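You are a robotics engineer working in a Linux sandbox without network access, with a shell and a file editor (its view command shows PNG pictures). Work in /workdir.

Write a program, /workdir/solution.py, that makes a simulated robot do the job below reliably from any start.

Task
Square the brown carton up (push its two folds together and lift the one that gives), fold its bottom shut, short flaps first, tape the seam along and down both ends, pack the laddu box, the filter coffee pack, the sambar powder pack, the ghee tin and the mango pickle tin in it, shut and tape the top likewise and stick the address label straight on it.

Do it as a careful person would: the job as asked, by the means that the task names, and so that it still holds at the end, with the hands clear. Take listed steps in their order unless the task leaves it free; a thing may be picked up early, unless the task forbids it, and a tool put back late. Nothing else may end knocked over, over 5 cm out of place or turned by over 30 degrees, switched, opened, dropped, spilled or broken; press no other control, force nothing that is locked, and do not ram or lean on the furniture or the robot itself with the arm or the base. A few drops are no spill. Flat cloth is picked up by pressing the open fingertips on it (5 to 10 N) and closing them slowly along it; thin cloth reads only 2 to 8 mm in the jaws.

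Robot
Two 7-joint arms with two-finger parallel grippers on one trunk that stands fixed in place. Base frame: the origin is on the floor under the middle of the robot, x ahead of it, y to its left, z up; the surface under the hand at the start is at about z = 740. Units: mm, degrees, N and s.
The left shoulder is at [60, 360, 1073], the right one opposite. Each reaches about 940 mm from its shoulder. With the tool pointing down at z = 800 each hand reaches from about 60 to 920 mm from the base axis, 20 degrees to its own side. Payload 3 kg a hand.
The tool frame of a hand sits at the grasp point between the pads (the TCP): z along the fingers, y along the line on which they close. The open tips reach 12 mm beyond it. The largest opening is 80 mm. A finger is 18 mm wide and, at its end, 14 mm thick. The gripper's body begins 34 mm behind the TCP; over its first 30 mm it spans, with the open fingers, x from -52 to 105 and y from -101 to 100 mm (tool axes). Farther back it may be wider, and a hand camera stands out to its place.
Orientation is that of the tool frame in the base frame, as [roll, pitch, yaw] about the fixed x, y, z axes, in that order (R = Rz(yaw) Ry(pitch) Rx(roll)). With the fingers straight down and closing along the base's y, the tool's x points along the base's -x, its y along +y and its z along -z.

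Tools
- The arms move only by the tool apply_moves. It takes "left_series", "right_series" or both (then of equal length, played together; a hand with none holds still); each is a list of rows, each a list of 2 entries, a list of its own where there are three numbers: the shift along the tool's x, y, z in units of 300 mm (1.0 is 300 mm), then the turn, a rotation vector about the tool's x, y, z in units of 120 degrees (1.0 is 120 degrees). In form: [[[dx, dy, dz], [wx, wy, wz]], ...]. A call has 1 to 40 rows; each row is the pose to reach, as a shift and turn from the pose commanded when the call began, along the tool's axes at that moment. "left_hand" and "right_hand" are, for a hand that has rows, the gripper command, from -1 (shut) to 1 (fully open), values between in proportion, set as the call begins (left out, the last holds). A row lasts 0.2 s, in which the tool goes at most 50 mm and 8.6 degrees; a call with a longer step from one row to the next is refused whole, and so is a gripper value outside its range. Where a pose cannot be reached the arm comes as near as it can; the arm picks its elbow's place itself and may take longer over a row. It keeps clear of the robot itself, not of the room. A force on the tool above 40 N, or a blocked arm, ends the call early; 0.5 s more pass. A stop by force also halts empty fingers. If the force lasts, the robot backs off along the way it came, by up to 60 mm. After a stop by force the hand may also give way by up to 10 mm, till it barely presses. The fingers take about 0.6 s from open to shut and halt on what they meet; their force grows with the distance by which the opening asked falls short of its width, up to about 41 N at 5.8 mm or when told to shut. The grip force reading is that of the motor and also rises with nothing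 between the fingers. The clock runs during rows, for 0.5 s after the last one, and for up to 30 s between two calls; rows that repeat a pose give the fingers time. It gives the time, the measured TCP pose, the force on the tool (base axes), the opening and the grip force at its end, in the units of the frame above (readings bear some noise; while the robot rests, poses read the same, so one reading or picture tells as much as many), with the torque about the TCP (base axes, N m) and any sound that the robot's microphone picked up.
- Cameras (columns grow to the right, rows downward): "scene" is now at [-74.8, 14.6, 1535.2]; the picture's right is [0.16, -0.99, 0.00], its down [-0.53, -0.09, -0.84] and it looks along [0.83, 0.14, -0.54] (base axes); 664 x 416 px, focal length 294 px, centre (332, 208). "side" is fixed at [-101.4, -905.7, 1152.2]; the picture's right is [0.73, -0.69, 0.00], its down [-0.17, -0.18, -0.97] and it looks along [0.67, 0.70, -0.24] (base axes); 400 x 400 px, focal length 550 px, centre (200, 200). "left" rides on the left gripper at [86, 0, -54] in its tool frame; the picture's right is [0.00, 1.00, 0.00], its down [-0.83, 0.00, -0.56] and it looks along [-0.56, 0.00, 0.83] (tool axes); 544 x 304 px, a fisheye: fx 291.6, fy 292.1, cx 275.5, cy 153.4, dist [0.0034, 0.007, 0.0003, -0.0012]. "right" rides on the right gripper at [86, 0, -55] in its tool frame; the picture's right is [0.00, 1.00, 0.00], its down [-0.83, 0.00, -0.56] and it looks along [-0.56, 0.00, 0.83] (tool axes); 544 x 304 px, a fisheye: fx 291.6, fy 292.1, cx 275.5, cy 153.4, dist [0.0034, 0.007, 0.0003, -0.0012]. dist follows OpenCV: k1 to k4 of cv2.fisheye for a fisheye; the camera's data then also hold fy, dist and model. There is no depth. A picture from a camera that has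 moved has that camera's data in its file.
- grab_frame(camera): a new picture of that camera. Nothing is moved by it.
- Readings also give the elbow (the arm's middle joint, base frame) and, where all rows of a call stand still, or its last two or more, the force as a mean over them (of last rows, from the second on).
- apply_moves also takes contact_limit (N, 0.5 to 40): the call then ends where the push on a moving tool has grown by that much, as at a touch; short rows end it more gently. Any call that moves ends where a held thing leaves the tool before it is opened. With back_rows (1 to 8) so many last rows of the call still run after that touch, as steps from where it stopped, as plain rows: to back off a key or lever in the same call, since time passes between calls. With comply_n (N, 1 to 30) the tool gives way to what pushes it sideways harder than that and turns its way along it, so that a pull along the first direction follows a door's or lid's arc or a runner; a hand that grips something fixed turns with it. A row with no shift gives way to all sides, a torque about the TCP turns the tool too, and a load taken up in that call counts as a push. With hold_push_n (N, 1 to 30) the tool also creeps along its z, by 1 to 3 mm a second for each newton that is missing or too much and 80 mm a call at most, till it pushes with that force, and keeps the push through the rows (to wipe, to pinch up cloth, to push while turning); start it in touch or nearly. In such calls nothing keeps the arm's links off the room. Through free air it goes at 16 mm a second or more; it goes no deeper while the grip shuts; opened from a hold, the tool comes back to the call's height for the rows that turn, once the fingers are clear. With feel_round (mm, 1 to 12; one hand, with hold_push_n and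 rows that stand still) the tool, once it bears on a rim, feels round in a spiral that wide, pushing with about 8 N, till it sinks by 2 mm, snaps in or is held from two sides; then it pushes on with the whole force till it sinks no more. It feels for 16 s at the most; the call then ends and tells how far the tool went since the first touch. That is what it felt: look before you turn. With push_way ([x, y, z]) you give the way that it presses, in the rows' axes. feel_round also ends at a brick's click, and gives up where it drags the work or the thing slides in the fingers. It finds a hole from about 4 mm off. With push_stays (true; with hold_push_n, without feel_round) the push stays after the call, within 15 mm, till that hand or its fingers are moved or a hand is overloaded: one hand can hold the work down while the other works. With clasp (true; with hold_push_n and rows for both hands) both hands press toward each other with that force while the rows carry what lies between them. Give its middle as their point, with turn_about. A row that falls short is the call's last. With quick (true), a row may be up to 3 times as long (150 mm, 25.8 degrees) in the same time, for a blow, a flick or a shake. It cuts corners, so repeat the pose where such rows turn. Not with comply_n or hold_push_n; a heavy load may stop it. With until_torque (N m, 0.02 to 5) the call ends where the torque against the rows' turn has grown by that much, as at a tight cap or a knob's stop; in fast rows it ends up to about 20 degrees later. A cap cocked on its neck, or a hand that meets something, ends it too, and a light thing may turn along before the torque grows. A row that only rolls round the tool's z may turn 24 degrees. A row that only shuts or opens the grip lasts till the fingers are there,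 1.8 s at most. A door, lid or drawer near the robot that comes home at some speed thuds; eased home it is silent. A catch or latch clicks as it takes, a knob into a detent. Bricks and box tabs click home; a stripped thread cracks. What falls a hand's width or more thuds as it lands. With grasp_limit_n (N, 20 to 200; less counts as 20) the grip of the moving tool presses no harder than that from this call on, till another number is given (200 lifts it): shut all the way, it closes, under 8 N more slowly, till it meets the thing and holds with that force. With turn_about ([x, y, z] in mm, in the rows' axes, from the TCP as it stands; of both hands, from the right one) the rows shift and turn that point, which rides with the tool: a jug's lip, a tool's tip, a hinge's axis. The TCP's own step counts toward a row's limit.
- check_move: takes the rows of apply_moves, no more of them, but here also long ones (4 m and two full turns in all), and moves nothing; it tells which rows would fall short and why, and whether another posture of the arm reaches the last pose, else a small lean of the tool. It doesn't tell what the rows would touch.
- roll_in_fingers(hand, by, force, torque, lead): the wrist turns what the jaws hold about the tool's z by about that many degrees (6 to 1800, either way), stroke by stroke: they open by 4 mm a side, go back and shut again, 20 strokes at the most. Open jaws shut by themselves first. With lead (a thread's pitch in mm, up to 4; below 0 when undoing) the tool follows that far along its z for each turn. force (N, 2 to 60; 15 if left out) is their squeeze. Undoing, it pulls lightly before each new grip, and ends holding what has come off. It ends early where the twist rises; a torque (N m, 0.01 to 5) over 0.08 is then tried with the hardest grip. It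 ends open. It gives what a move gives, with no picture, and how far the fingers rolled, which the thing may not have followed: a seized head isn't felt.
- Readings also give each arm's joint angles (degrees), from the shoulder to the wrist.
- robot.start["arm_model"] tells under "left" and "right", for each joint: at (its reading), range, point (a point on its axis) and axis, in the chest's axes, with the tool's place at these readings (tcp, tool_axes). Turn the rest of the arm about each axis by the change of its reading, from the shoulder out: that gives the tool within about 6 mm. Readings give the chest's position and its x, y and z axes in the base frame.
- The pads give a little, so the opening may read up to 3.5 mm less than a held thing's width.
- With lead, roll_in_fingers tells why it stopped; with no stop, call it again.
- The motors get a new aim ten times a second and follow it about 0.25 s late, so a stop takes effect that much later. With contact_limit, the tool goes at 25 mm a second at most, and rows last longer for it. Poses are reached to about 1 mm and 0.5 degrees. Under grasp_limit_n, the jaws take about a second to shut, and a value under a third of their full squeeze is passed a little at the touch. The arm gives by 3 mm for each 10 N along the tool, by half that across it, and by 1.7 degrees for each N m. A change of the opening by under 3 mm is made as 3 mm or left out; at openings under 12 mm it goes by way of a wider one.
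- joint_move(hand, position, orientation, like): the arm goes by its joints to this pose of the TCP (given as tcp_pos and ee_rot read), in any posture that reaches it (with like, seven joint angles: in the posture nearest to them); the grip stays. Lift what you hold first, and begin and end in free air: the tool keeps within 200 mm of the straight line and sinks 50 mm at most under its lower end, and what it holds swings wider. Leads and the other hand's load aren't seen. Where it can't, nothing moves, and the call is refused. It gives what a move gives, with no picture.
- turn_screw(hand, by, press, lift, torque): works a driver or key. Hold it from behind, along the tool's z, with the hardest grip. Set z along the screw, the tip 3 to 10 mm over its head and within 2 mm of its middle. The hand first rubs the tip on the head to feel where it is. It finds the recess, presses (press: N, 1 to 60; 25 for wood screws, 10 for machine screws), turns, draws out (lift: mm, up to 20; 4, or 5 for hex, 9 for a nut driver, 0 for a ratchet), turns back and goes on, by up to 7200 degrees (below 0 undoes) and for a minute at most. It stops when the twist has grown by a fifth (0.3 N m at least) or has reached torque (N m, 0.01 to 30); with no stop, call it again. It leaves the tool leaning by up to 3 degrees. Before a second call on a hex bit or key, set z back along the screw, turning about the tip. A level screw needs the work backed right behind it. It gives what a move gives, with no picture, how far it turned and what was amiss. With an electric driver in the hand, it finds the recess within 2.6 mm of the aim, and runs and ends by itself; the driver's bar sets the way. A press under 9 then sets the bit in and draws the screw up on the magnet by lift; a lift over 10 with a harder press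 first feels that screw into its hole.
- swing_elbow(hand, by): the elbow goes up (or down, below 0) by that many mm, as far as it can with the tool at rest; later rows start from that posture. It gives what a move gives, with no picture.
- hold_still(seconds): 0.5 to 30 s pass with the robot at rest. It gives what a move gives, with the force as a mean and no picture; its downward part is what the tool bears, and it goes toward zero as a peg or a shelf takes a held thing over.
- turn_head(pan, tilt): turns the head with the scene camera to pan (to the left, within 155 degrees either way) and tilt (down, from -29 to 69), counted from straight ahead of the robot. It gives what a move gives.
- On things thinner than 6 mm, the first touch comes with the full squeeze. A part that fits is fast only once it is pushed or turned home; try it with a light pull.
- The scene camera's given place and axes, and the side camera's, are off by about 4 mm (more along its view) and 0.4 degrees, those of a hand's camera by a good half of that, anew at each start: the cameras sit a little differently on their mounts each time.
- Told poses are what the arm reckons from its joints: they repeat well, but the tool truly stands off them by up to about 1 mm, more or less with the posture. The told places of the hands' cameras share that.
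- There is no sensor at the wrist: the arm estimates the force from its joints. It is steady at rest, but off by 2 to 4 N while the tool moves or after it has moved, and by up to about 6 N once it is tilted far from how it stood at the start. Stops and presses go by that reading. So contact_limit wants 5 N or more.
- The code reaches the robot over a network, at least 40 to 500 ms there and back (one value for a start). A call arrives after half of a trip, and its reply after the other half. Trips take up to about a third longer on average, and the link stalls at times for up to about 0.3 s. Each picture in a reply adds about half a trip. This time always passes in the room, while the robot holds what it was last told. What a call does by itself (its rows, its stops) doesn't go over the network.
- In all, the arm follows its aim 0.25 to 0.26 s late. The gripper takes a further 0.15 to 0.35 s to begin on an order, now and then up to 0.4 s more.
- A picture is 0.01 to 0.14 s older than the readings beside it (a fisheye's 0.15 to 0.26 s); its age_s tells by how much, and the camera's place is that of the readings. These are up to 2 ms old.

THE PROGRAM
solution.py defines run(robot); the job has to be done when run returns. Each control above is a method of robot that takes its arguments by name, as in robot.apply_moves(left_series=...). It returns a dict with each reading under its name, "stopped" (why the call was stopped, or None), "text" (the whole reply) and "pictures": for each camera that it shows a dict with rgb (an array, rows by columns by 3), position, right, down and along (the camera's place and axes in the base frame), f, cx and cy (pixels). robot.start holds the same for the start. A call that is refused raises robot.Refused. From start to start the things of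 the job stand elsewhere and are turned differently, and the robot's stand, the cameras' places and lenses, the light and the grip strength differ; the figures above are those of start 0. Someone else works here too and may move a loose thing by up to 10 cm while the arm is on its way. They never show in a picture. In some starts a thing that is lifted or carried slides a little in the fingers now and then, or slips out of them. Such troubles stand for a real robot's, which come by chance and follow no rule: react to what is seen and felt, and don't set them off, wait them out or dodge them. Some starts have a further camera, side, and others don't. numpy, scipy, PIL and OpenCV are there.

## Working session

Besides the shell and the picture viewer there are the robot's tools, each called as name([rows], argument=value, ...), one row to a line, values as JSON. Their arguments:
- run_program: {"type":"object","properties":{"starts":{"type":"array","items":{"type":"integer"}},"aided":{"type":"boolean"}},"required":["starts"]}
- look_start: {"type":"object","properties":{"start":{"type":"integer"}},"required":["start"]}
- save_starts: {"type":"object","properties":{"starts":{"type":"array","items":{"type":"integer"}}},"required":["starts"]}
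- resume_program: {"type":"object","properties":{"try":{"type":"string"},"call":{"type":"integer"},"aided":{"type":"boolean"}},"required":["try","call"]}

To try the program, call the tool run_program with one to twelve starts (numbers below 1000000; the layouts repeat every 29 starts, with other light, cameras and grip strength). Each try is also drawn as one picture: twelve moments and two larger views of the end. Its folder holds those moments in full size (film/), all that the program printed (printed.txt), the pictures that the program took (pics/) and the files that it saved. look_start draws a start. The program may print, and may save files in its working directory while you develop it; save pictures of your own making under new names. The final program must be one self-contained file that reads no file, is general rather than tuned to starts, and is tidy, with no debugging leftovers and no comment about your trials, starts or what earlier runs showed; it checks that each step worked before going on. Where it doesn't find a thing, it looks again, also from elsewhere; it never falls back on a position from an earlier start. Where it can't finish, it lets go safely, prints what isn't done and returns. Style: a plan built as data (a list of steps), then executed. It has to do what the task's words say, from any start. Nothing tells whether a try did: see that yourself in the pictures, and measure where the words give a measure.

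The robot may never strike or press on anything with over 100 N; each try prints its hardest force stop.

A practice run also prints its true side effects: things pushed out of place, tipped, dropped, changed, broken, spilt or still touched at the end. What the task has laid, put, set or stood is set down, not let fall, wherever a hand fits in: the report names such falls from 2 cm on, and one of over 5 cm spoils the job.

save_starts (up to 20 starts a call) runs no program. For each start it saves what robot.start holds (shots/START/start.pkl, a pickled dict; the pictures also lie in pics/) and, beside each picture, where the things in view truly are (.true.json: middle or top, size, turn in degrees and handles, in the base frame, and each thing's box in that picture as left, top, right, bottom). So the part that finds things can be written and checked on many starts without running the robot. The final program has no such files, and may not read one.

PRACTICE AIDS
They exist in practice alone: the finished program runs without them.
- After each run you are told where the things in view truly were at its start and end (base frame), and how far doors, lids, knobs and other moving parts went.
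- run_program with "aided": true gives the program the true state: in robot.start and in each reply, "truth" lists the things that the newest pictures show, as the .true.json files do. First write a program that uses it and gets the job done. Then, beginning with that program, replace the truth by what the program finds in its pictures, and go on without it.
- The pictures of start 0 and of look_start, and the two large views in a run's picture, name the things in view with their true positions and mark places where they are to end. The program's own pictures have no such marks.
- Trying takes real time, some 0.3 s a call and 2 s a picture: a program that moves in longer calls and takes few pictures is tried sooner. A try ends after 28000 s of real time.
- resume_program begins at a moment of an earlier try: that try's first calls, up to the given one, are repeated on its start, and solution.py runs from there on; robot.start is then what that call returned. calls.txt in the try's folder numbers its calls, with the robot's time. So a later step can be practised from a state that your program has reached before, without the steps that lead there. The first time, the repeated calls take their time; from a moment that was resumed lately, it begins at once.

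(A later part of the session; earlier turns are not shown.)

```bash
cd /workdir && wc -l src/*.py && cat src/a_geometry.py src/d_body.py
```

```text
  107 src/a_geometry.py
  186 src/b_vision.py
   83 src/c_things.py
  115 src/d_body.py
   73 src/e_looking.py
  120 src/f_carton.py
  167 src/g_flaps.py
  117 src/h_tape.py
  156 src/i_goods.py
   76 src/j_label.py
   78 src/z_plan.py
 1278 total
"""Square a flat carton up, tape its bottom, pack it, tape its top and label it.

Lengths are in mm, angles in degrees. PLAN, near the end, lists the steps.
"""
from contextlib import suppress
from typing import NamedTuple

import cv2
import numpy as np
from scipy.optimize import minimize
from scipy.spatial.transform import Rotation

# ------------------------------------------------------------------ geometry

X, Y, Z = np.eye(3)
HANDS = ("left", "right")
TABLE = 740.0


class Trouble(Exception):
    """A step did not do what it should."""


def vec(*values):
    return np.array(values, float)


def unit(v):
    return np.asarray(v, float) / np.linalg.norm(v)


def sin(degrees):
    return np.sin(np.radians(degrees))


def cos(degrees):
    return np.cos(np.radians(degrees))


def wrap(degrees, period=360):
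    return (degrees + period / 2) % period - period / 2


def rot(axis, degrees):
    return Rotation.from_rotvec(unit(axis) * np.radians(degrees)).as_matrix()


def axes(z, x):
    """The orientation with this z axis and about this x axis."""
    z = unit(z)
    x = unit(x - np.dot(x, z) * z)
    return np.column_stack([x, np.cross(z, x), z])


def turn_between(a, b):
    """The rotation vector, in degrees and in the axes of a, that leads from a to b."""
    return np.degrees(Rotation.from_matrix(a.T @ b).as_rotvec())


class Pose(NamedTuple):
    p: np.ndarray
    R: np.ndarray

    def __matmul__(self, other):
        return Pose(self.at(other.p), self.R @ other.R)

    def at(self, points):
        return self.p + np.asarray(points, float) @ self.R.T

    def local(self, points):
        return (np.asarray(points, float) - self.p) @ self.R

    def inverse(self):
        return Pose(-self.p @ self.R, self.R.T)

    def moved(self, x=0, y=0, z=0):
        return Pose(self.p + vec(x, y, z), self.R)

    def level(self, z):
        return Pose(vec(self.p[0], self.p[1], z), self.R)

    def towards(self, other, share):
        turn = np.radians(turn_between(self.R, other.R)) * share
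        return Pose(self.p + (other.p - self.p) * share, self.R @ Rotation.from_rotvec(turn).as_matrix())

    def gap(self, other):
        return np.linalg.norm(self.p - other.p), np.linalg.norm(turn_between(self.R, other.R))

    @property
    def yaw(self):
        return np.degrees(np.arctan2(self.R[1, 0], self.R[0, 0]))


def spot(x, y, yaw=0, z=TABLE):
    """An upright frame, by default on the table."""
    return Pose(vec(x, y, z), rot(Z, yaw))


def block(xs, ys, zs):
    return np.array([(x, y, z) for x in xs for y in ys for z in zs], float)


def drum(x, y, radius, zs):
    return np.array([(x + radius * cos(a), y + radius * sin(a), z) for a in range(0, 360, 15) for z in zs])


DOWN = axes(-Z, -X)

# --------------------------------------------------------------------- robot

HOME = {"left": Pose(vec(600, 130, 1150), DOWN), "right": Pose(vec(600, -340, 1150), DOWN)}
ASIDE = Pose(vec(600, 480, 1150), DOWN)
HOME_JOINTS = {"left": [20, 4, 3, 101, 0, 74, 23], "right": [2, -4, 0, 111, 0, 72, 2]}
SHOULDER = {"left": vec(60, 360), "right": vec(60, -360)}
CAMERA_PLACE = vec(86, 0, -54.5)
HAND_SOLIDS = [block((-33, 33), (-106, 106), (-30, -110)), block((-56, 104), (-22, 22), (-30, -90)),
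               drum(0, 0, 52, (-100, -200))]


class Body:
    """The robot, moved along poses that are given in the base frame."""

    def __init__(self, robot):
        self.robot = robot
        self.reply = robot.start
        self.aim = {hand: self.pose(hand) for hand in HANDS}
        self.grey = {}

    def pose(self, hand):
        turn = Rotation.from_euler("xyz", self.reply[hand + "_ee_rot"], degrees=True)
        return Pose(vec(*self.reply[hand + "_tcp_pos"]), turn.as_matrix())

    def force(self, hand):
        return vec(*self.reply[hand + "_force"])

    def width(self, hand):
        return self.reply[hand + "_grip_width"]

    def heard(self, sound):
        return any(line.startswith("heard") and sound in line for line in self.reply["text"].splitlines())

    def move(self, left=None, right=None, jaws=None, mm=40, deg=8, hold=0, **options):
        """Take each hand through its pose or list of poses, by at most mm and deg a row.

        jaws is the opening of the hands that move, or one for each by name.
        Tells whether a contact_limit was met; any other stop is trouble.
        """
        ways = {hand: [self.aim[hand]] + (way if isinstance(way, list) else [way])
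                for hand, way in zip(HANDS, (left, right)) if way is not None}
        legs = max(len(way) for way in ways.values())
        ways = {hand: way + way[-1:] * (legs - len(way)) for hand, way in ways.items()}
        rows = []
        for leg in range(1, legs):
            gaps = np.array([way[leg - 1].gap(way[leg]) for way in ways.values()])
            count = max(1, int(np.ceil((gaps / (mm, deg)).max() - 1e-6)))
            rows += [{hand: way[leg - 1].towards(way[leg], (i + 1) / count) for hand, way in ways.items()}
                     for i in range(count)]
        rows += rows[-1:] * hold
        if jaws is not None:
            openings = jaws if isinstance(jaws, dict) else dict.fromkeys(ways, jaws)
            options.update({hand + "_hand": float(opening) / 40 - 1 for hand, opening in openings.items()})
        for first in range(0, len(rows), 40):
            if self.play(rows[first:first + 40], options):
                return True
        return False

    def play(self, rows, options):
        series = {}
        for hand in rows[0]:
            origin = self.aim[hand]
            series[hand + "_series"] = [[(origin.local(row[hand].p) / 300).tolist(),
                                         (turn_between(origin.R, row[hand].R) / 120).tolist()] for row in rows]
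        self.reply = self.robot.apply_moves(**series, **options)
        self.aim.update(rows[-1])
        stopped = self.reply["stopped"]
        short = [hand for hand in rows[0] if max(np.divide(self.aim[hand].gap(self.pose(hand)), (25, 12))) > 1]
        if stopped or short:
            self.aim = {hand: self.pose(hand) for hand in HANDS}
        if stopped and "contact_limit" not in options:
            raise Trouble(f"the arm stopped: {stopped}")
        if short and not stopped:
            raise Trouble(f"the {short[0]} hand fell short of its pose")
        return bool(stopped)

    def move_both(self, frame, pairs, **options):
        """Take both hands through pairs of poses that are given in a frame."""
        return self.move(*([frame @ pair[i] for pair in pairs] for i in (0, 1)), **options)

    def grip(self, hand, opening, hold=3, **options):
        self.move(**{hand: self.aim[hand]}, jaws=opening, hold=hold, **options)

    def go_home(self, *hands):
        """Bring raised hands to their rest and their usual posture, first the one that reaches farther across."""
        for hand in sorted(hands or HANDS, key=lambda hand: (self.aim[hand].p - HOME[hand].p)[1] / SHOULDER[hand][1]):
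            euler = Rotation.from_matrix(HOME[hand].R).as_euler("xyz", degrees=True)
            self.reply = self.robot.joint_move(hand=hand, position=HOME[hand].p.tolist(),
                                               orientation=euler.tolist(), like=HOME_JOINTS[hand])
            self.aim[hand] = HOME[hand]
            if self.reply["stopped"]:
                self.aim[hand] = self.pose(hand)
                raise Trouble(f"the arm stopped: {self.reply['stopped']}")

    def picture(self, camera):
        """A new picture in which both hands are masked out."""
        data = self.robot.grab_frame(camera=camera)["pictures"][camera]
        hidden = []
        for hand in HANDS:
            half = self.width(hand) / 2
            finger = np.vstack([block((-13, 13), (half - 3, half + 18), (-9, 15)),
                                block((-15, 15), (half + 3, half + 32), (-34,))])
            solids = [finger, finger * (1, -1, 1)] + HAND_SOLIDS * (hand != camera)
            hidden += [self.pose(hand).at(solid) for solid in solids]
        picture = Picture(data, hidden, self.grey.get(camera))
        self.grey[camera] = picture.grey
        return picture


def viewing(target, distance, heading=0, slant=24, bank=0):
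    """The pose from which a hand's camera sees the target, slant degrees off the vertical."""
    turn = rot(Z, heading) @ rot(X, bank) @ rot(Y, 30 - slant)
    eye = target + turn @ vec(-sin(30), 0, cos(30)) * distance
    return Pose(eye - turn @ DOWN @ CAMERA_PLACE, turn @ DOWN)
```

```bash
cd /workdir && cat src/e_looking.py src/f_carton.py
```

```text
# ------------------------------------------------------------------- looking

WORK_SPOT = spot(660, -190, -14)
TOP_SPOT = spot(668, -135, -2)
LOOKOUTS = (HOME, {hand: pose.moved(-70, -130, 30) for hand, pose in HOME.items()},
            {hand: pose.moved(70, 110, 0) for hand, pose in HOME.items()})


class Held(NamedTuple):
    """A thing in a hand, its width in the jaws, and the hand's pose that puts it back."""
    name: str
    width: float
    origin: Pose


class Job:
    """The robot, where each thing was last seen, what each hand holds, and what has slipped out."""

    def __init__(self, robot):
        self.body = Body(robot)
        self.places = {}
        self.holding = {}
        self.dropped = {}


def search_table(job, shapes):
    """Find these things from above, going on to further lookouts while one is missing."""
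    body, missing = job.body, dict(shapes)
    body.go_home()
    for lookout in LOOKOUTS:
        body.move(**lookout, jaws=80)
        pictures = [body.picture(camera) for camera in HANDS + ("scene",) * (lookout is LOOKOUTS[-1])]
        for name, shape in list(missing.items()):
            sightings = [found for picture in pictures if (found := recognise([picture], shape))]
            if sightings:
                job.places[name] = max(sightings, key=lambda found: found.match * found.seen).frame
                del missing[name]
        if not missing:
            return pictures
    raise Trouble("cannot find the " + " or the ".join(missing))


def sight(job, name, shape, views):
    """Look at a thing from views(its frame), a pose for each hand by name, following it if it has moved."""
    body = job.body
    for _ in range(4):
        expected = job.places[name]
        poses = views(expected)
        body.move(**poses)
        found = recognise([body.picture(hand) for hand in poses], shape, expected)
        if found is None:
            break
        job.places[name] = found.frame
        if np.linalg.norm(found.frame.p - expected.p) < 30:
            return found
    raise Trouble(f"the {name} does not look as it should")


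def sight_carton(job, shape, hands=HANDS):
    def views(frame):
        top = frame.at(vec(0, 0, shape.height))
        distance = {FLAT: 380, TUBE: 330}.get(shape, 290)
        bank = 20 * (len(hands) - 1)
        return {hand: viewing(top + 60 * side * Y, distance, 0, 24, -bank * side)
                for hand, side in zip(HANDS, (1, -1)) if hand in hands}

    return sight(job, "carton", shape, views)


def survey(job):
    search_table(job, {"carton": FLAT, "tape gun": TAPE_GUN, "address label": LABEL,
                       **{good.name: good.shape for good in GOODS}})

# ------------------------------------------------ squaring and turning over

FLAT_SPOT = spot(680, -150, -10)


def slide_flat_carton(job):
    """Press on the flat carton and slide it to where both hands reach its folds well."""
    body = job.body
    for _ in range(4):
        frame = sight_carton(job, FLAT).frame
        distance, angle = frame.gap(FLAT_SPOT)
        if distance < 20 and angle < 5:
            return
        press = Pose(vec(0, 0, 19), DOWN)
        body.move(left=HOME["left"], right=(frame @ press).moved(z=30), jaws=80)
        body.move(right=frame @ press, mm=6)
        body.move(right=FLAT_SPOT @ press, mm=8, deg=2)
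        body.move(right=(FLAT_SPOT @ press).moved(z=150))
    raise Trouble("the flat carton does not slide into place")


def at_folds(opening, squeeze, swing=None):
    """Fingertips at the flat carton's two folds as its lower crease opens and its long wall swings up."""
    diagonal = np.hypot(220 + 150 * cos(opening), 150 * sin(opening))
    if swing is None:
        level = np.degrees(np.arcsin(150 * sin(opening) / diagonal))
        swing = level + (opening - level) * max(0, 1 - opening / 40)
    other = opening - swing
    drift = np.clip((opening - 20) / 70, 0, 1)
    crease = vec(-21 * drift, -35 - 110 * drift, 14)
    tips = (crease + vec(0, 220 * cos(swing) - squeeze, 220 * sin(swing)),
            crease + vec(0, squeeze - 150 * cos(other), 150 * sin(other)))
    tilts = np.clip(other - 36, 0, 50), np.clip(swing - 30, 0, 50) * (opening > 50)
    turns = [rot(X, -side * tilt) @ axes(-Z, side * Y) for side, tilt in zip((1, -1), tilts)]
    return [Pose(tip + 9 * turn[:, 0], turn) for tip, turn in zip(tips, turns)]


def raised(pair, height):
    return [pose.moved(z=height) for pose in pair]


def square_up(job):
    """Push the folds together, lift the left one, and bend the creases past square so that they stay."""
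    body = job.body
    slide_flat_carton(job)
    frame = job.places["carton"]
    apart = at_folds(0, -12)
    body.move_both(frame, [raised(apart, 130), raised(apart, 25)], jaws=50)
    body.move_both(frame, [apart, at_folds(0, 14)], mm=5)
    body.move_both(frame, [at_folds(*step) for step in ((4, 14), (8, 12), (12, 9), (16, 6), (22, 3))], mm=4)
    body.move_both(frame, [at_folds(opening, -1) for opening in range(30, 91, 10)], mm=10)
    bending = ((100, 39), (110, 43), (120, 45), (128, 46), (136, 47), (136, 46), (133, 40), (127, 30), (118, 22), (112, 17))
    body.move_both(frame, [at_folds(opening, -2, swing) for opening, swing in bending], mm=8, deg=4)
    left, right = at_folds(112, -2, 17)
    body.move(left=frame @ left.moved(y=30), mm=3)
    body.move_both(frame, [(left.moved(0, 60, 30), right.moved(0, -40, 20))], mm=10)
    body.move_both(frame, [(left.moved(0, 60, 130), right.moved(0, -40, 160))])
    job.places["carton"] = frame @ spot(-21, -35, 0, 0)
    skew, = sight_carton(job, TUBE).joints
    if abs(skew) > 65:
        raise Trouble("the carton has not stayed square")


def at_end_wall(side, tilt, roll, squeeze):
    """Fingertips at an end wall, the hand tilt degrees below level and rolled about its own axis."""
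    reach = HALF_LENGTH + 2 + 12 * cos(tilt) + 9 * sin(tilt) - squeeze
    return Pose(side * reach * Y, rot(X, side * tilt) @ rot(Y, roll) @ axes(-side * Y, -Z))


def shove(job, distance):
    """Push the carton along its seam, to the left or, below 0, to the right."""
    body, frame, side = job.body, job.places["carton"], -1 if distance > 0 else 1
    pushing = at_end_wall(side, 45, 0, 0).moved(z=65)
    hand, other = HANDS[::side]
    body.move(**{hand: [frame @ pushing.moved(0, 45 * side, 150), frame @ pushing.moved(y=25 * side)],
                 other: HOME[other].moved(y=-120 * side)}, jaws=60)
    body.move(**{hand: frame @ pushing.moved(y=distance)}, mm=8)
    body.move(**{hand: [frame @ pushing.moved(y=distance + 25 * side), frame @ pushing.moved(0, distance + 45 * side, 200)]})
    job.places["carton"] = frame @ spot(0, distance, 0, 0)


def turn_over(job, hold, landing, angle, tilt, opening, squeeze, left_ahead=0):
    """Clasp the carton at the frame hold, roll it by the angle, and set it down with that frame at landing.

    With the left hand rolled 90 degrees ahead, its fingers lie one above the other and keep a tube square.
    """
    body = job.body

    def carry(*steps, **options):
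        body.move(*[[frame @ at_end_wall(side, slope, roll + left_ahead * (side > 0), push)
                     for frame, slope, roll, push in steps] for side in (1, -1)], **options)

    carry((hold.moved(z=190), 50, 0, -50), (hold.moved(z=70), tilt, 0, -25), (hold, tilt, 0, -18), jaws=opening, mm=25)
    carry((hold, tilt, 0, squeeze), mm=4)
    aloft = landing.level(TABLE + 190)
    carry((hold.moved(z=25), tilt, 0, squeeze), (aloft, tilt, 0, squeeze), mm=10, deg=3)
    carry(*[(aloft, tilt, roll, squeeze) for roll in range(45, angle + 1, 45)], mm=15)
    carry((landing.moved(z=10), tilt, angle, squeeze), mm=12)
    carry((landing.moved(z=-1), tilt, angle, squeeze), mm=2)
    carry((landing, tilt, angle, -15), mm=5)
    carry((landing.moved(z=50), 15, angle, -45), (landing.level(1100), 50, angle - 90, -90))
    body.go_home()


def stand_bottom_up(job):
    found = sight_carton(job, TUBE)
    aside = WORK_SPOT.p[1] - 10 - found.frame.p[1] - found.joints[0] / 2
    if abs(aside) > 25:
        shove(job, aside)
        found = sight_carton(job, TUBE)
    hold = found.frame @ spot(-22, 0.6 * found.joints[0], 0, 115)
    turn_over(job, hold, WORK_SPOT @ spot(36, 0, 0, 125.5 + 22), 90, 0, 30, 7, left_ahead=90)
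    job.places["carton"] = WORK_SPOT


def turn_upright(job):
    hold = sight_carton(job, UPTURNED_SHUT).frame @ spot(0, 0, 0, UPTURNED_RIM + 2 - 75)
    turn_over(job, hold, WORK_SPOT @ spot(0, 0, 0, 75), 180, 7, 40, 10)
    job.places["carton"] = WORK_SPOT
```

```bash
cd /workdir && cat src/g_flaps.py src/h_tape.py
```

```text
# --------------------------------------------------------------------- flaps
# These poses are given in the frame of the carton's rim. Side 1 is left, or far.


def touching(turn, finger, point, normal):
    """The pose in which the fingertip, at finger along the tool's y, touches a plane at a point."""
    depth = np.abs(turn.T @ normal) @ (9, 7, 7)
    return Pose(point + normal * depth - turn @ vec(0, finger, 5), turn)


def on_short_flap(side, folded, out, turn, finger, gap=0):
    """A fingertip on the outer face of a short flap, out mm from its crease."""
    along, normal = vec(0, -side * sin(folded), cos(folded)), vec(0, side * cos(folded), sin(folded))
    return touching(turn, finger, vec(0, side * 110, -4) + out * along + (4 + gap) * normal, normal)


def folding_short(folded, out, gap=0, beside=0):
    """Both hands on the short flaps, the left one nearer and the right one farther by beside."""
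    return [on_short_flap(side, folded, out, rot(X, -side * 30) @ DOWN, -side * 47, gap).moved(x=-side * beside)
            for side in (1, -1)]


def pinching_long(side, folded, back=0):
    """The right hand at the end of a long flap, with the flap between its jaws; it stays level at a spread flap."""
    out = np.interp(folded, (-55, -10, 20), (40, 58, 64))
    return Pose(vec(side * 75, -104 - back, -1) + rot(Y, -side * folded) @ vec(side * 2, 0, out),
                rot(Y, -side * max(folded, -10)) @ axes(Y, Z))


def holding_down(x, y, height, tilt=60):
    """The left hand's fingertips across the top, height above the shut flaps."""
    return touching(rot(X, tilt) @ axes(-Y, -Z), 0, vec(x, y, 4 + height), Z)


ON_BOTH_SHORT_FLAPS = Pose(vec(-42, 0, 11), DOWN)


def fold_upright_short_flaps(body, rim):
    """Overbend both short flaps, so that they stay low enough for the left hand to press both."""
    start = folding_short(0, 58, 15)
    body.move_both(rim, [raised(start, 110), start], jaws=80, mm=25)
    body.move_both(rim, [folding_short(folded, 58 - folded / 15) for folded in range(0, 91, 15)], mm=8)
    body.move_both(rim, [folding_short(folded, 52) for folded in (100, 110, 122)], mm=4)
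    body.move_both(rim, [folding_short(folded, 52) for folded in (105, 90, 70, 50)], mm=10)
    left, right = raised(folding_short(40, 55), 60)
    body.move_both(rim, [(left, right), (left.moved(z=20), right.moved(0, -120, 20))])
    body.move(left=[rim @ ON_BOTH_SHORT_FLAPS.moved(z=110), rim @ ON_BOTH_SHORT_FLAPS.moved(z=50)], mm=25)
    body.move(left=rim @ ON_BOTH_SHORT_FLAPS, mm=5)


def fold_spread_short_flaps(body, rim):
    """Fold both short flaps; the right hand keeps its flap down until the left hand presses both."""
    start = folding_short(-65, 88, 8)
    body.move_both(rim, [raised(start, 110), start], jaws=80, mm=25)
    arc = ((-60, 72, 12), (-45, 62, 8), (-20, 58, 3), (0, 58), (15, 58), (30, 58), (45, 58),
           (60, 56, 0, 14), (75, 54, 0, 28), (90, 52, 0, 42))
    body.move_both(rim, [folding_short(*step) for step in arc], mm=8)
    body.move_both(rim, [folding_short(100, 50, 0, 42), folding_short(108, 48, 0, 42)], mm=4)
    keeping = folding_short(96, 45, 0, 42)[1]
    rising = [folding_short(folded, 52, 0, 42)[0] for folded in (90, 70, 50, 35)]
    rising.append(on_short_flap(1, 30, 60, DOWN, 47, 10).moved(x=-42))
    body.move(left=[rim @ pose for pose in rising], right=rim @ keeping, mm=10)
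    pressing = [on_short_flap(1, folded, 60, DOWN, 47).moved(x=-42) for folded in (35, 50, 65, 80)]
    body.move(left=[rim @ pose for pose in pressing + [ON_BOTH_SHORT_FLAPS]], mm=8)
    body.move(right=[rim @ keeping.moved(0, -20, 25), rim @ keeping.moved(0, -90, 90)])


def fold_long_flap(body, rim, side, rest):
    upright = -min(rest, 10)
    body.move(right=rim @ pinching_long(side, -rest, 50), jaws=70)
    body.move(right=[rim @ pinching_long(side, folded) for folded in np.linspace(-rest, upright, 3)], mm=10)
    body.grip("right", 0)
    if body.width("right") < 1.5:
        raise Trouble("the flap is not in the jaws")
    body.move(right=[rim @ pinching_long(side, folded) for folded in np.linspace(upright, 74, 14)], deg=7)


def release_long_flap(body, rim, side):
    body.grip("right", 10)
    body.move(right=rim @ pinching_long(side, 72, 30), mm=10)


def fold_shut(job, shape, height, fold_short_flaps):
    """Fold the short flaps, then the long ones; the left hand stays on them."""
    body = job.body
    found = sight_carton(job, shape)
    rim = found.frame.moved(z=height)
    near, far = found.joints[:2] or (0, 0)
    fold_short_flaps(body, rim)
    fold_long_flap(body, rim, 1, far)
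    body.move(left=[rim @ ON_BOTH_SHORT_FLAPS.moved(z=70), rim @ holding_down(40, 130, 80),
                    rim @ holding_down(77, 92, 50, 30)], mm=20)
    body.move(left=rim @ holding_down(77, 92, 10, 30), mm=6)
    release_long_flap(body, rim, 1)
    body.move(left=rim @ holding_down(77, 92, -3, 30), right=rim @ pinching_long(1, 20, 35))
    fold_long_flap(body, rim, -1, near)
    body.move(left=[rim @ holding_down(77, 92, 60, 30), rim @ holding_down(10, 50, 65)], mm=15)
    body.move(left=rim @ holding_down(10, 50, 13), mm=4)
    release_long_flap(body, rim, -1)
    body.move(left=[rim @ holding_down(5, 50, 0), rim @ holding_down(0, 48, -13)], mm=3)
    body.move(right=[rim @ Pose(vec(0, -170, 100), rot(X, -10) @ axes(Y, Z)),
                     rim @ Pose(vec(0, -270, 150), rot(X, -50) @ rot(Y, 120) @ axes(Y, -Z)), HOME["right"]])


def hold_flaps_again(body, rim):
    """Press both folded long flaps down once more."""
    body.move(left=[rim @ holding_down(0, 90, 170), rim @ holding_down(0, 50, 75)], right=HOME["right"], jaws=80)
    body.move(left=[rim @ holding_down(0, 50, 5), rim @ holding_down(0, 48, -13)], mm=4)


def spreading_short(spread, out, gap=0):
    pair = []
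    for side in (1, -1):
        along, normal = vec(0, side * sin(spread), cos(spread)), vec(0, -side * cos(spread), sin(spread))
        point = vec(0, side * HALF_LENGTH, -4) + out * along + (2 + gap) * normal
        pair.append(touching(rot(X, -side * 15) @ DOWN, -side * 47, point, normal))
    return pair


def spreading_long(spread, out, gap=0):
    pair = []
    for side in (-1, 1):
        along, normal = vec(side * sin(spread), 0, cos(spread)), vec(-side * cos(spread), 0, sin(spread))
        turn = rot(X, side * 20) @ rot(Y, side * 10) @ axes(-Z, side * X)
        point = vec(side * HALF_WIDTH, 0, 0) + out * along + (2 + gap + 7 * abs(turn[:, 1] @ normal)) * normal
        pair.append(touching(turn, 0, point, normal))
    return pair


def spread_flaps(job):
    """Bend the four top flaps outward, two opposite ones at a time, so that a hand fits in."""
    body = job.body
    rim = sight_carton(job, UPRIGHT_OPEN).frame.moved(z=UPRIGHT_RIM)

    def bend(pushing, start, opening):
        body.move_both(rim, [raised(start, 80)], jaws=opening, hold=2)
        body.move_both(rim, [start], mm=10)
        body.move_both(rim, [pushing(0, 66)] + [pushing(spread, 58) for spread in range(15, 106, 15)], mm=10)
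        body.move_both(rim, [pushing(spread, 58) for spread in (80, 55, 40)] + [raised(pushing(40, 58), 130)], mm=15)

    bend(spreading_short, spreading_short(0, 60, 15), 80)
    start = spreading_long(0, 68, 10)
    body.move(left=rim @ Pose(vec(-60, 150, 170), start[0].R),
              right=[rim @ Pose(vec(60, -200, 170), rot(Z, 90) @ DOWN), rim @ Pose(vec(70, -120, 170), start[1].R)], jaws=0)
    bend(spreading_long, start, 0)
    body.move(left=HOME["left"], right=Pose(vec(720, -330, 1080), rot(Z, 90) @ DOWN), jaws=80)
    body.go_home()
    if min(sight_carton(job, UPRIGHT_SPREAD).joints) < 25:
        raise Trouble("the flaps have sprung back")


def draw_carton_left(job):
    """Hook two fingertips behind the left wall and draw the packed carton to where the arms cross freely over it."""
    body = job.body
    body.go_home()
    rim = sight_carton(job, UPRIGHT_SPREAD).frame.moved(z=UPRIGHT_RIM)
    goal = TOP_SPOT.moved(z=UPRIGHT_RIM)
    turn = rot(X, 10) @ rot(Z, 90) @ DOWN
    hooked = touching(turn, 0, vec(0, 110, -12), -Y)
    free = hooked.moved(y=-14)
    body.move(left=HOME["left"].moved(y=120), right=(rim @ free).level(1050), jaws={"right": 70})
    body.move(right=rim @ free.moved(z=40))
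    body.move(right=[rim @ free, rim @ hooked, goal @ hooked], mm=8, deg=2)
    body.move(right=[goal @ free, goal @ free.moved(z=130)], mm=20)
    job.places["carton"] = TOP_SPOT
    body.move(right=HOME["right"], jaws=80)

# ---------------------------------------------------------------------- tape

GUN_LEAN = rot(Y, -18.5)  # the handle then rests against the hand, so that the gun cannot sag
GUN_GRIP = Pose(vec(0, 0, 29), DOWN @ GUN_LEAN)
ROLLER = Pose(vec(-177, -33, 0), np.eye(3))
TAIL = 45
BRACING = rot(vec(0.6, 0.8, 0), -3) @ rot(Z, -55) @ DOWN
GUN_WAYPOINT = Pose(vec(680, -420, 1080), rot(Z, -15) @ rot(X, -50) @ rot(Z, 10) @ GUN_GRIP.R)


def rolling(y, height, pitch):
    """The right hand's pose for the gun's roller at y along the seam, the gun pitch degrees below level."""
    turn = axes(X, vec(0, cos(pitch), sin(pitch)))
    return Pose(vec(0, y, height) - turn @ ROLLER.p, turn @ GUN_LEAN)


def take_gun(job):
    body = job.body
    frame = sight(job, "tape gun", TAPE_GUN, lambda gun: {"right": viewing(gun.at(vec(10, 10, 30)), 290, gun.yaw)}).frame
    grip = frame @ GUN_GRIP
    body.move(right=[grip.moved(z=120), grip.moved(z=35)], jaws=50)
    if body.move(right=grip, mm=10, contact_limit=10):
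        raise Trouble("the hand has landed on the tape gun")
    body.grip("right", 0, hold=5, grasp_limit_n=200)
    if not 18 < body.width("right") < 26:
        raise Trouble("the tape gun's handle is not in the jaws")
    job.holding["right"] = Held("tape gun", body.width("right"), job.dropped.pop("tape gun", grip))
    body.move(right=grip.moved(z=200), mm=20)
    body.move(right=GUN_WAYPOINT, deg=6)


def return_gun(job):
    body, grip = job.body, job.holding["right"].origin
    body.move(right=[GUN_WAYPOINT, grip.moved(z=200), grip.moved(z=25)], deg=6)
    body.move(right=grip.moved(z=-3), mm=4, contact_limit=8)
    body.grip("right", 50)
    del job.holding["right"]
    job.places["tape gun"] = grip @ GUN_GRIP.inverse()
    body.move(right=grip.moved(z=250))


def roll(body, rim, *steps, **options):
    body.move(right=[rim @ rolling(*step) for step in steps], **options)


def roll_on_wall(body, rim, side, start, pitch):
    """Set the roller on an end wall and roll a first stretch, pressing harder until tape is heard to run."""
    end = start + 20 * np.sign(-25 - start)
    for depth in range(116, 103, -4):
        roll(body, rim, (side * depth, start, pitch), mm=3)
        roll(body, rim, (side * depth, end, pitch), mm=3)
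        if body.heard("rip"):
            return side * depth
        roll(body, rim, (side * 135, end, pitch), (side * 135, start, pitch), mm=10)
    raise Trouble("the tape does not take on the end wall")


def shows_tape(pictures, points):
    """Whether a strip that differs from the card on both its sides covers these points, given as rows across it."""
    contrasts = []
    for picture in pictures:
        colours, seen = picture.sample(points, cv2.blur(picture.rgb, (3, 3)))
        logs = np.log(colours + 0.01)
        card = (logs[:, 0] + logs[:, 3]) / 2
        contrasts.append(np.linalg.norm(logs[:, 1:3] - card[:, None], axis=2).min(1) * seen.all(1))
    note('tape', (np.max(contrasts, 0) * 100).astype(int))
    return np.mean(np.max(contrasts, 0) > 0.07) > 0.8


def check_tape(job, shape, height):
    """Look at the seam from above and at each end wall from its side."""
    body = job.body
    found = sight_carton(job, shape)
    rim = found.frame.moved(z=height)
    across = vec(-45, -9, 9, 45)[:, None] * X
    body.move(**{hand: viewing(rim.at(vec(0, 114 * side, -50)), 200, rim.yaw - 90 * side, 56)
                 for hand, side in zip(HANDS, (1, -1))}, jaws=80)
    stretches = {"seam": (found.pictures, block((0,), range(-105, 106, 15), (2,))),
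                 **{hand + " end": ([body.picture(hand)], block((0,), (114 * side,), range(-10, -35, -4)))
                    for hand, side in zip(HANDS, (1, -1))}}
    body.move(**HOME)
    bare = [name for name, (pictures, line) in stretches.items() if not shows_tape(pictures, rim.at(line[:, None] + across))]
    if bare:
        raise Trouble("there is no tape on the " + " or the ".join(bare))


def tape_seam(job, shape, height):
    """While the left hand holds the carton: roll tape up the right end, along the seam and down the left end."""
    body = job.body
    if body.aim["left"].p[2] > TABLE + height + 60:
        hold_flaps_again(body, sight_carton(job, shape).frame.moved(z=height))
    rim = sight_carton(job, shape, ["right"]).frame.moved(z=height)
    take_gun(job)

    roll(body, rim, (-170, 36, 85), deg=6)
    roll(body, rim, (-170, -TAIL, 85), (-140, -TAIL, 85), mm=15)
    wall = roll_on_wall(body, rim, -1, -TAIL, 85)
    roll(body, rim, (wall, 0, 85), (-118, 8, 85), (-112, 12, 85), (-100, 12, 85), (-60, 12, 85), mm=5)
    body.move(left=rim @ holding_down(0, 50, 20), mm=5)
    body.move(left=[rim @ holding_down(0, 90, 60), rim @ holding_down(0, 300, 100), ASIDE], mm=25)
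    roll(body, rim, (-20, 9, 70), (20, 9, 55), (60, 9, 45), (105, 9, 45), mm=6, deg=3)
    roll(body, rim, (112, 12, 45), (134, 12, 35), (134, -8, 16), mm=5, deg=3)

    brace = Pose(rim.at(vec(0, 58, 6)), BRACING)
    around = [Pose(vec(560, 400, 1230), BRACING), Pose(vec(600, 30, 1200), BRACING), brace.moved(z=90)]
    body.move(left=around + [brace.moved(z=28)], right=body.aim["right"], jaws=0)
    body.move(left=brace, right=body.aim["right"], mm=4)
    wall = roll_on_wall(body, rim, 1, -8, 16)
    roll(body, rim, (wall, -TAIL, 16), (135, -TAIL, 16), mm=4)
    body.move(left=around[::-1])

    roll(body, rim, *[(y, -TAIL, pitch) for y, pitch in ((140, 40), (150, 55), (165, 70), (180, 85), (230, 85))], mm=10)
    roll(body, rim, (230, 170, 85), (-200, 170, 85))
    return_gun(job)
    body.go_home()
    check_tape(job, shape, height)
```

```bash
cd /workdir && cat src/i_goods.py src/j_label.py src/z_plan.py
```

```text
# --------------------------------------------------------------------- goods

CAMERA_FAR = axes(-Z, X)
OVER_PARKING = Pose(vec(650, 230, 1080), rot(Y, -20) @ CAMERA_FAR)
BITE = 3
REACHES, LEANS = (795, 825, 852, 872, 888), (5, 15, 25, 35, 45)


def reach_of(hand, frame):
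    """How far a place is from a hand's shoulder, and in which direction."""
    offset = frame.p[:2] - SHOULDER[hand]
    return np.linalg.norm(offset), np.degrees(np.arctan2(offset[1], offset[0]))


def aloft(hand, pose):
    """High above a pose, and drawn in a little where the arm is near its full stretch."""
    distance, heading = reach_of(hand, pose)
    return pose.level(990).moved(*-max(0, distance - 780) / 3 * vec(cos(heading), sin(heading)))


def grip_on(good, lean):
    """The hand's pose in the frame of a thing that it holds by its top."""
    return Pose(vec(0, 0, good.size[2] - BITE), rot(Y, -lean) @ CAMERA_FAR)


def facing(good, hand, frame):
    """The thing's frame, turned as far as its shape or the wrist's range asks."""
    heading = reach_of(hand, frame)[1]
    turn = 5 if good.round else max(-16, wrap(frame.yaw - heading - 55, 180) + 55)
    return spot(*frame.p[:2], heading + turn)


def is_handy(good, frame):
    """Whether the thing stands clear of the work, where the left hand can take it to pack it."""
    nearest = WORK_SPOT.local(frame.at(good.shape.parts()[0][1]))[:, 1].min()
    return (nearest > 238 and WORK_SPOT.local(frame.p)[1] > 270
            and reach_of("left", frame)[0] < np.interp(good.lean, LEANS, REACHES))


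def way_to_take(good, frame):
    """The hand that reaches the thing, and how far it leans."""
    distances = {hand: reach_of(hand, frame)[0] for hand in HANDS}
    hand = "left" if distances["left"] < max(REACHES[-1], distances["right"]) else "right"
    return hand, max(good.lean, np.interp(distances[hand], REACHES, LEANS))


def turn_camera_far(body, hand):
    if body.aim[hand].R[0, 0] < 0:
        side = 1 if hand == "left" else -1
        body.move(**{hand: Pose(HOME[hand].p + vec(30, 40 * side, -100), rot(Z, -90 * side) @ DOWN)})


def sight_good(job, good):
    """Look at a thing from close above with the hand that can take it."""
    body = job.body
    hand, _ = way_to_take(good, job.places[good.name])
    if hand == "right":
        body.move(left=Pose(ASIDE.p, body.aim["left"].R))
    turn_camera_far(body, hand)

    def hover(frame):
        return (facing(good, hand, frame) @ grip_on(good, way_to_take(good, frame)[1])).moved(z=120)

    body.move(**{hand: aloft(hand, hover(job.places[good.name]))}, jaws=80)
    return sight(job, good.name, good.shape, lambda frame: {hand: hover(frame)}).frame


def pick(job, good):
    """Grip the thing that has just been sighted and lift it; tells the hand and its pose on the thing."""
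    body, frame = job.body, job.places[good.name]
    hand, lean = way_to_take(good, frame)
    pose = facing(good, hand, frame) @ grip_on(good, lean)
    body.move(**{hand: [pose.moved(z=60), pose.moved(z=25)]}, jaws=good.size[1] + 22)
    if body.move(**{hand: pose}, mm=10, contact_limit=8):
        raise Trouble(f"the hand has landed on the {good.name}")
    body.grip(hand, 0, hold=6, grasp_limit_n=20)
    if not -5 < body.width(hand) - good.size[1] < 2:
        raise Trouble(f"the {good.name} is not square in the jaws")
    job.holding[hand] = Held(good.name, body.width(hand), pose)
    body.move(**{hand: [pose.moved(z=60), aloft(hand, pose)]}, mm=25)
    return hand, grip_on(good, lean)


def set_down(job, hand, pose):
    """Lower the held thing to a pose, or until it touches, let go and rise."""
    body = job.body
    body.move(**{hand: [aloft(hand, pose), pose.moved(z=130), pose.moved(z=50)]}, mm=25)
    body.move(**{hand: pose}, mm=6, contact_limit=6)
    body.grip(hand, job.holding.pop(hand).width + 11)
    body.move(**{hand: [pose.moved(z=130), aloft(hand, pose)]}, mm=20)


def free_place(job, good):
    """The nearest bare patch of table on which the thing would be handy."""
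    body, frame = job.body, job.places[good.name]
    hand, lean = way_to_take(good, frame)
    turn_camera_far(body, "left")
    body.move(left=[body.aim["left"].level(1000), OVER_PARKING], jaws=80)
    view = Overhead(body.picture("left"), vec(680, 230, TABLE), 280, 4.0)
    _, saturation, value = cv2.split(cv2.medianBlur(view.hsv, 3))
    bare = (view.seen & (saturation < 0.2) & (value > 0.45) & (value < 1.5)).astype(np.uint8)
    footprint = np.ones((round((good.size[1] + 64) / view.step), round((good.size[0] + 28) / view.step)))
    roomy = cv2.erode(bare, footprint, borderValue=0) > 0
    points = view.points[roomy & (WORK_SPOT.local(view.points)[..., 1] > 285)]
    for point in sorted(points, key=lambda point: np.linalg.norm(point - frame.p)):
        place = spot(*point[:2], -12)
        if 540 < reach_of("left", place)[0] < 775 and reach_of(hand, place)[0] < np.interp(lean, LEANS, REACHES):
            return facing(good, hand, place)
    raise Trouble(f"there is no free place for the {good.name}")


def park(job, good):
    """Move a thing that is in the way, or too far off to be packed, to a handy place."""
    place = free_place(job, good)
    sight_good(job, good)
    hand, grip = pick(job, good)
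    set_down(job, hand, place @ grip)
    job.places[good.name] = place
    if hand == "right":
        job.body.go_home("right")
    sight_good(job, good)


def clear_work_area(job):
    awkward = [good for good in GOODS if not is_handy(good, job.places[good.name])]
    for good in sorted(awkward, key=lambda good: way_to_take(good, job.places[good.name])[0] == "left"):
        park(job, good)
    if awkward:
        job.body.move(left=job.body.aim["left"].level(1000))
        job.body.go_home()


def lies_packed(job, good, floor):
    """Whether the left camera sees the thing's top at its place in the carton."""
    length, width, height = good.size
    top = block(np.linspace(-0.3, 0.3, 9) * length, np.linspace(-0.3, 0.3, 9) * width, (height,)) + good.place
    colours, seen = job.body.picture("left").sample(floor.at(top)[None])
    share = good.colour._replace(saturation=0.3, white=0).share(cv2.cvtColor(colours, cv2.COLOR_RGB2HSV))
    return seen.any() and share[seen].mean() > 0.35


def pack(job, good):
    body = job.body
    if not is_handy(good, sight_good(job, good)):
        park(job, good)
    hand, grip = pick(job, good)
    floor = sight_carton(job, UPRIGHT_SPREAD, ["right"]).frame.moved(z=9)
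    body.move(right=HOME["right"].moved(y=-80))
    low_edge = vec(0, np.sign(good.slant) * good.size[1] / 2, 0)
    turn = rot(X, -good.slant)
    slanted = Pose(vec(*good.place) + good.lift * Z + low_edge - turn @ low_edge, turn)
    set_down(job, hand, floor @ slanted @ grip)
    body.grip(hand, 80)
    if not lies_packed(job, good, floor):
        raise Trouble(f"the {good.name} is not at its place in the carton")

# --------------------------------------------------------------------- label

LABEL_HAND = axes(rot(Y, 55) @ X, Y)
LABEL_ASIDE = -32


def under_label(along, height, opening):
    """In the label's frame: the lower fingertip along mm past its near edge and height above it."""
    tip = vec(along - 57, 0, FEEDER_HEIGHT + height)
    return Pose(tip - LABEL_HAND @ vec(0, -opening / 2, 12), LABEL_HAND)


def clear_lane(job):
    """Push the carton to the left until the hand has room behind the label."""
    frame = sight_carton(job, UPRIGHT_SHUT).frame
    label = job.places["address label"]
    corners = label.local(frame.at(block((-79, 79), (-114,), (0,))))
    distance = (75 - corners[:, 1].min()) / cos(frame.yaw - label.yaw)
    if distance > 0:
        shove(job, distance)


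def peel_label(job):
    """Slip a finger under the label's free end, pinch it and lift the label off its feeder."""
    body = job.body
    body.move(left=ASIDE)
    label = sight(job, "address label", LABEL,
                  lambda frame: {"right": viewing(frame.at(vec(0, 0, FEEDER_HEIGHT)), 230, 0, 42)}).frame
    body.move(right=label @ under_label(-15, 110, 40), jaws=40)
    body.move(right=label @ under_label(-15, -20, 40), mm=15)
    body.move(right=[label @ under_label(12, -20, 40), label @ under_label(14, 2, 40)], mm=4)
    body.move(right=label @ under_label(14, 6, 16), jaws=16, mm=3)
    held = under_label(14, 12, 0)
    body.move(right=label @ held, jaws=0, mm=2, hold=3)
    body.move(right=[label @ held.moved(*shift) for shift in ((0, 0, 25), (-20, 0, 60), (-40, 0, 120))], mm=5)
    body.move(right=label @ held.moved(-40, 0, 200), mm=20)
    if fit([body.picture("right")], LABEL, label).match > LABEL.least_match:
        raise Trouble("the label has stayed on its feeder")


def stick_label(job):
    """Lay the label lengthwise on the near half of the top, its hanging end first."""
    body = job.body
    clear_lane(job)
    top = sight_carton(job, UPRIGHT_SHUT).frame.moved(z=UPRIGHT_RIM + 2)
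    peel_label(job)

    def laying(y, height):
        return top @ Pose(vec(LABEL_ASIDE, y, height), rot(Z, 90) @ LABEL_HAND)

    body.move(right=laying(5, 140), mm=20)
    body.move(right=[laying(*step) for step in ((5, 97), (-8, 86), (-23, 72), (-39, 50), (-47, 33))], mm=4)
    body.grip("right", 10)
    body.move(right=laying(-70, 36), mm=3)
    body.move(right=[laying(-130, 70), laying(-130, 150)], mm=15)
    body.go_home()


def press_label(job):
    """See that the label lies straight on the top, and dab it down all over."""
    body = job.body
    found = sight_carton(job, UPRIGHT_SHUT)
    shape = label_shape(UPRIGHT_RIM + 2)
    label = fit(found.pictures, shape, found.frame @ spot(LABEL_ASIDE, 0, 90, 0))
    note('label', found.frame.local(label.frame.p), wrap(label.frame.yaw - found.frame.yaw, 180), label.match)
    if label.match < shape.least_match:
        raise Trouble("the label is not on the carton")
    turn = rot(Z, wrap(label.frame.yaw - 90, 180))
    dabs = [Pose(label.frame.at(vec(x, 0, shape.height + 12)), turn @ rot(Z, 90) @ DOWN) for x in (0, 24, 46, -24, -46)]
    body.move(left=ASIDE, right=dabs[0].moved(z=60), jaws={"right": 34})
    body.move(right=[dab.moved(z=z) for dab in dabs for z in (12, 2, -4, -4, 12)], mm=5)
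    body.move(right=dabs[-1].moved(z=200))
    body.go_home()
    if abs(wrap(label.frame.yaw - found.frame.yaw, 90)) > 6:
        raise Trouble("the label is not straight")

# ---------------------------------------------------------------------- plan


class Step(NamedTuple):
    name: str
    action: object
    arguments: tuple = ()
    tries: int = 2


PLAN = [
    Step("find the things", survey),
    Step("clear the work area", clear_work_area, tries=4),
    Step("square the carton up", square_up, tries=3),
    Step("stand the carton bottom up", stand_bottom_up),
    Step("fold the bottom shut", fold_shut, (UPTURNED_OPEN, UPTURNED_RIM, fold_upright_short_flaps)),
    Step("tape the bottom", tape_seam, (UPTURNED_SHUT, UPTURNED_RIM), 4),
    Step("turn the carton upright", turn_upright),
    Step("spread the top flaps", spread_flaps),
    *[Step(f"pack the {good.name}", pack, (good,), 4) for good in GOODS],
    Step("draw the carton to the left", draw_carton_left),
    Step("fold the top shut", fold_shut, (UPRIGHT_SPREAD, UPRIGHT_RIM, fold_spread_short_flaps)),
    Step("tape the top", tape_seam, (UPRIGHT_SHUT, UPRIGHT_RIM), 4),
    Step("stick the label on", stick_label, tries=3),
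    Step("press the label down", press_label),
]


def let_go(job):
    """Back both hands out, put back what they still hold, and bring them to rest."""
    body = job.body
    for hand in HANDS:
        pose, held = body.pose(hand), job.holding.get(hand)
        if held and abs(body.width(hand) - held.width) > 6:
            job.dropped[held.name] = job.holding.pop(hand).origin
        with suppress(Trouble):
            if hand not in job.holding and pose.p[2] < 1050:
                body.grip(hand, min(80, body.width(hand) + 14))
                body.move(**{hand: pose @ Pose(-40 * Z, np.eye(3))}, mm=15)
        with suppress(Trouble):
            rise = 90 if hand in job.holding else max(0, 1050 - body.aim[hand].p[2])
            body.move(**{hand: body.aim[hand].moved(z=rise)}, mm=15)
    if job.holding and "left" not in job.holding:
        body.move(left=Pose(ASIDE.p, body.aim["left"].R))
    for hand, held in list(job.holding.items()):
        if held.name == "tape gun":
            return_gun(job)
        else:
            set_down(job, hand, held.origin)
    body.go_home()


def carry_out(job, step):
    """Try a step until it works, letting go after each failure; tells whether it has worked."""
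    troubles = Trouble, job.body.robot.Refused
    for _ in range(step.tries):
        try:
            step.action(job, *step.arguments)
            return True
        except troubles as trouble:
            print(f"Trouble in '{step.name}': {trouble}")
        for _ in range(3):
            try:
                let_go(job)
                break
            except troubles as trouble:
                print(f"Trouble in letting go: {trouble}")
    return False


def run(robot):
    job = Job(robot)
    for index, step in enumerate(PLAN):
        if not carry_out(job, step):
            print("Not done: " + "; ".join(left.name for left in PLAN[index:]))
            return
    print("The carton is packed, taped and labelled.")
```

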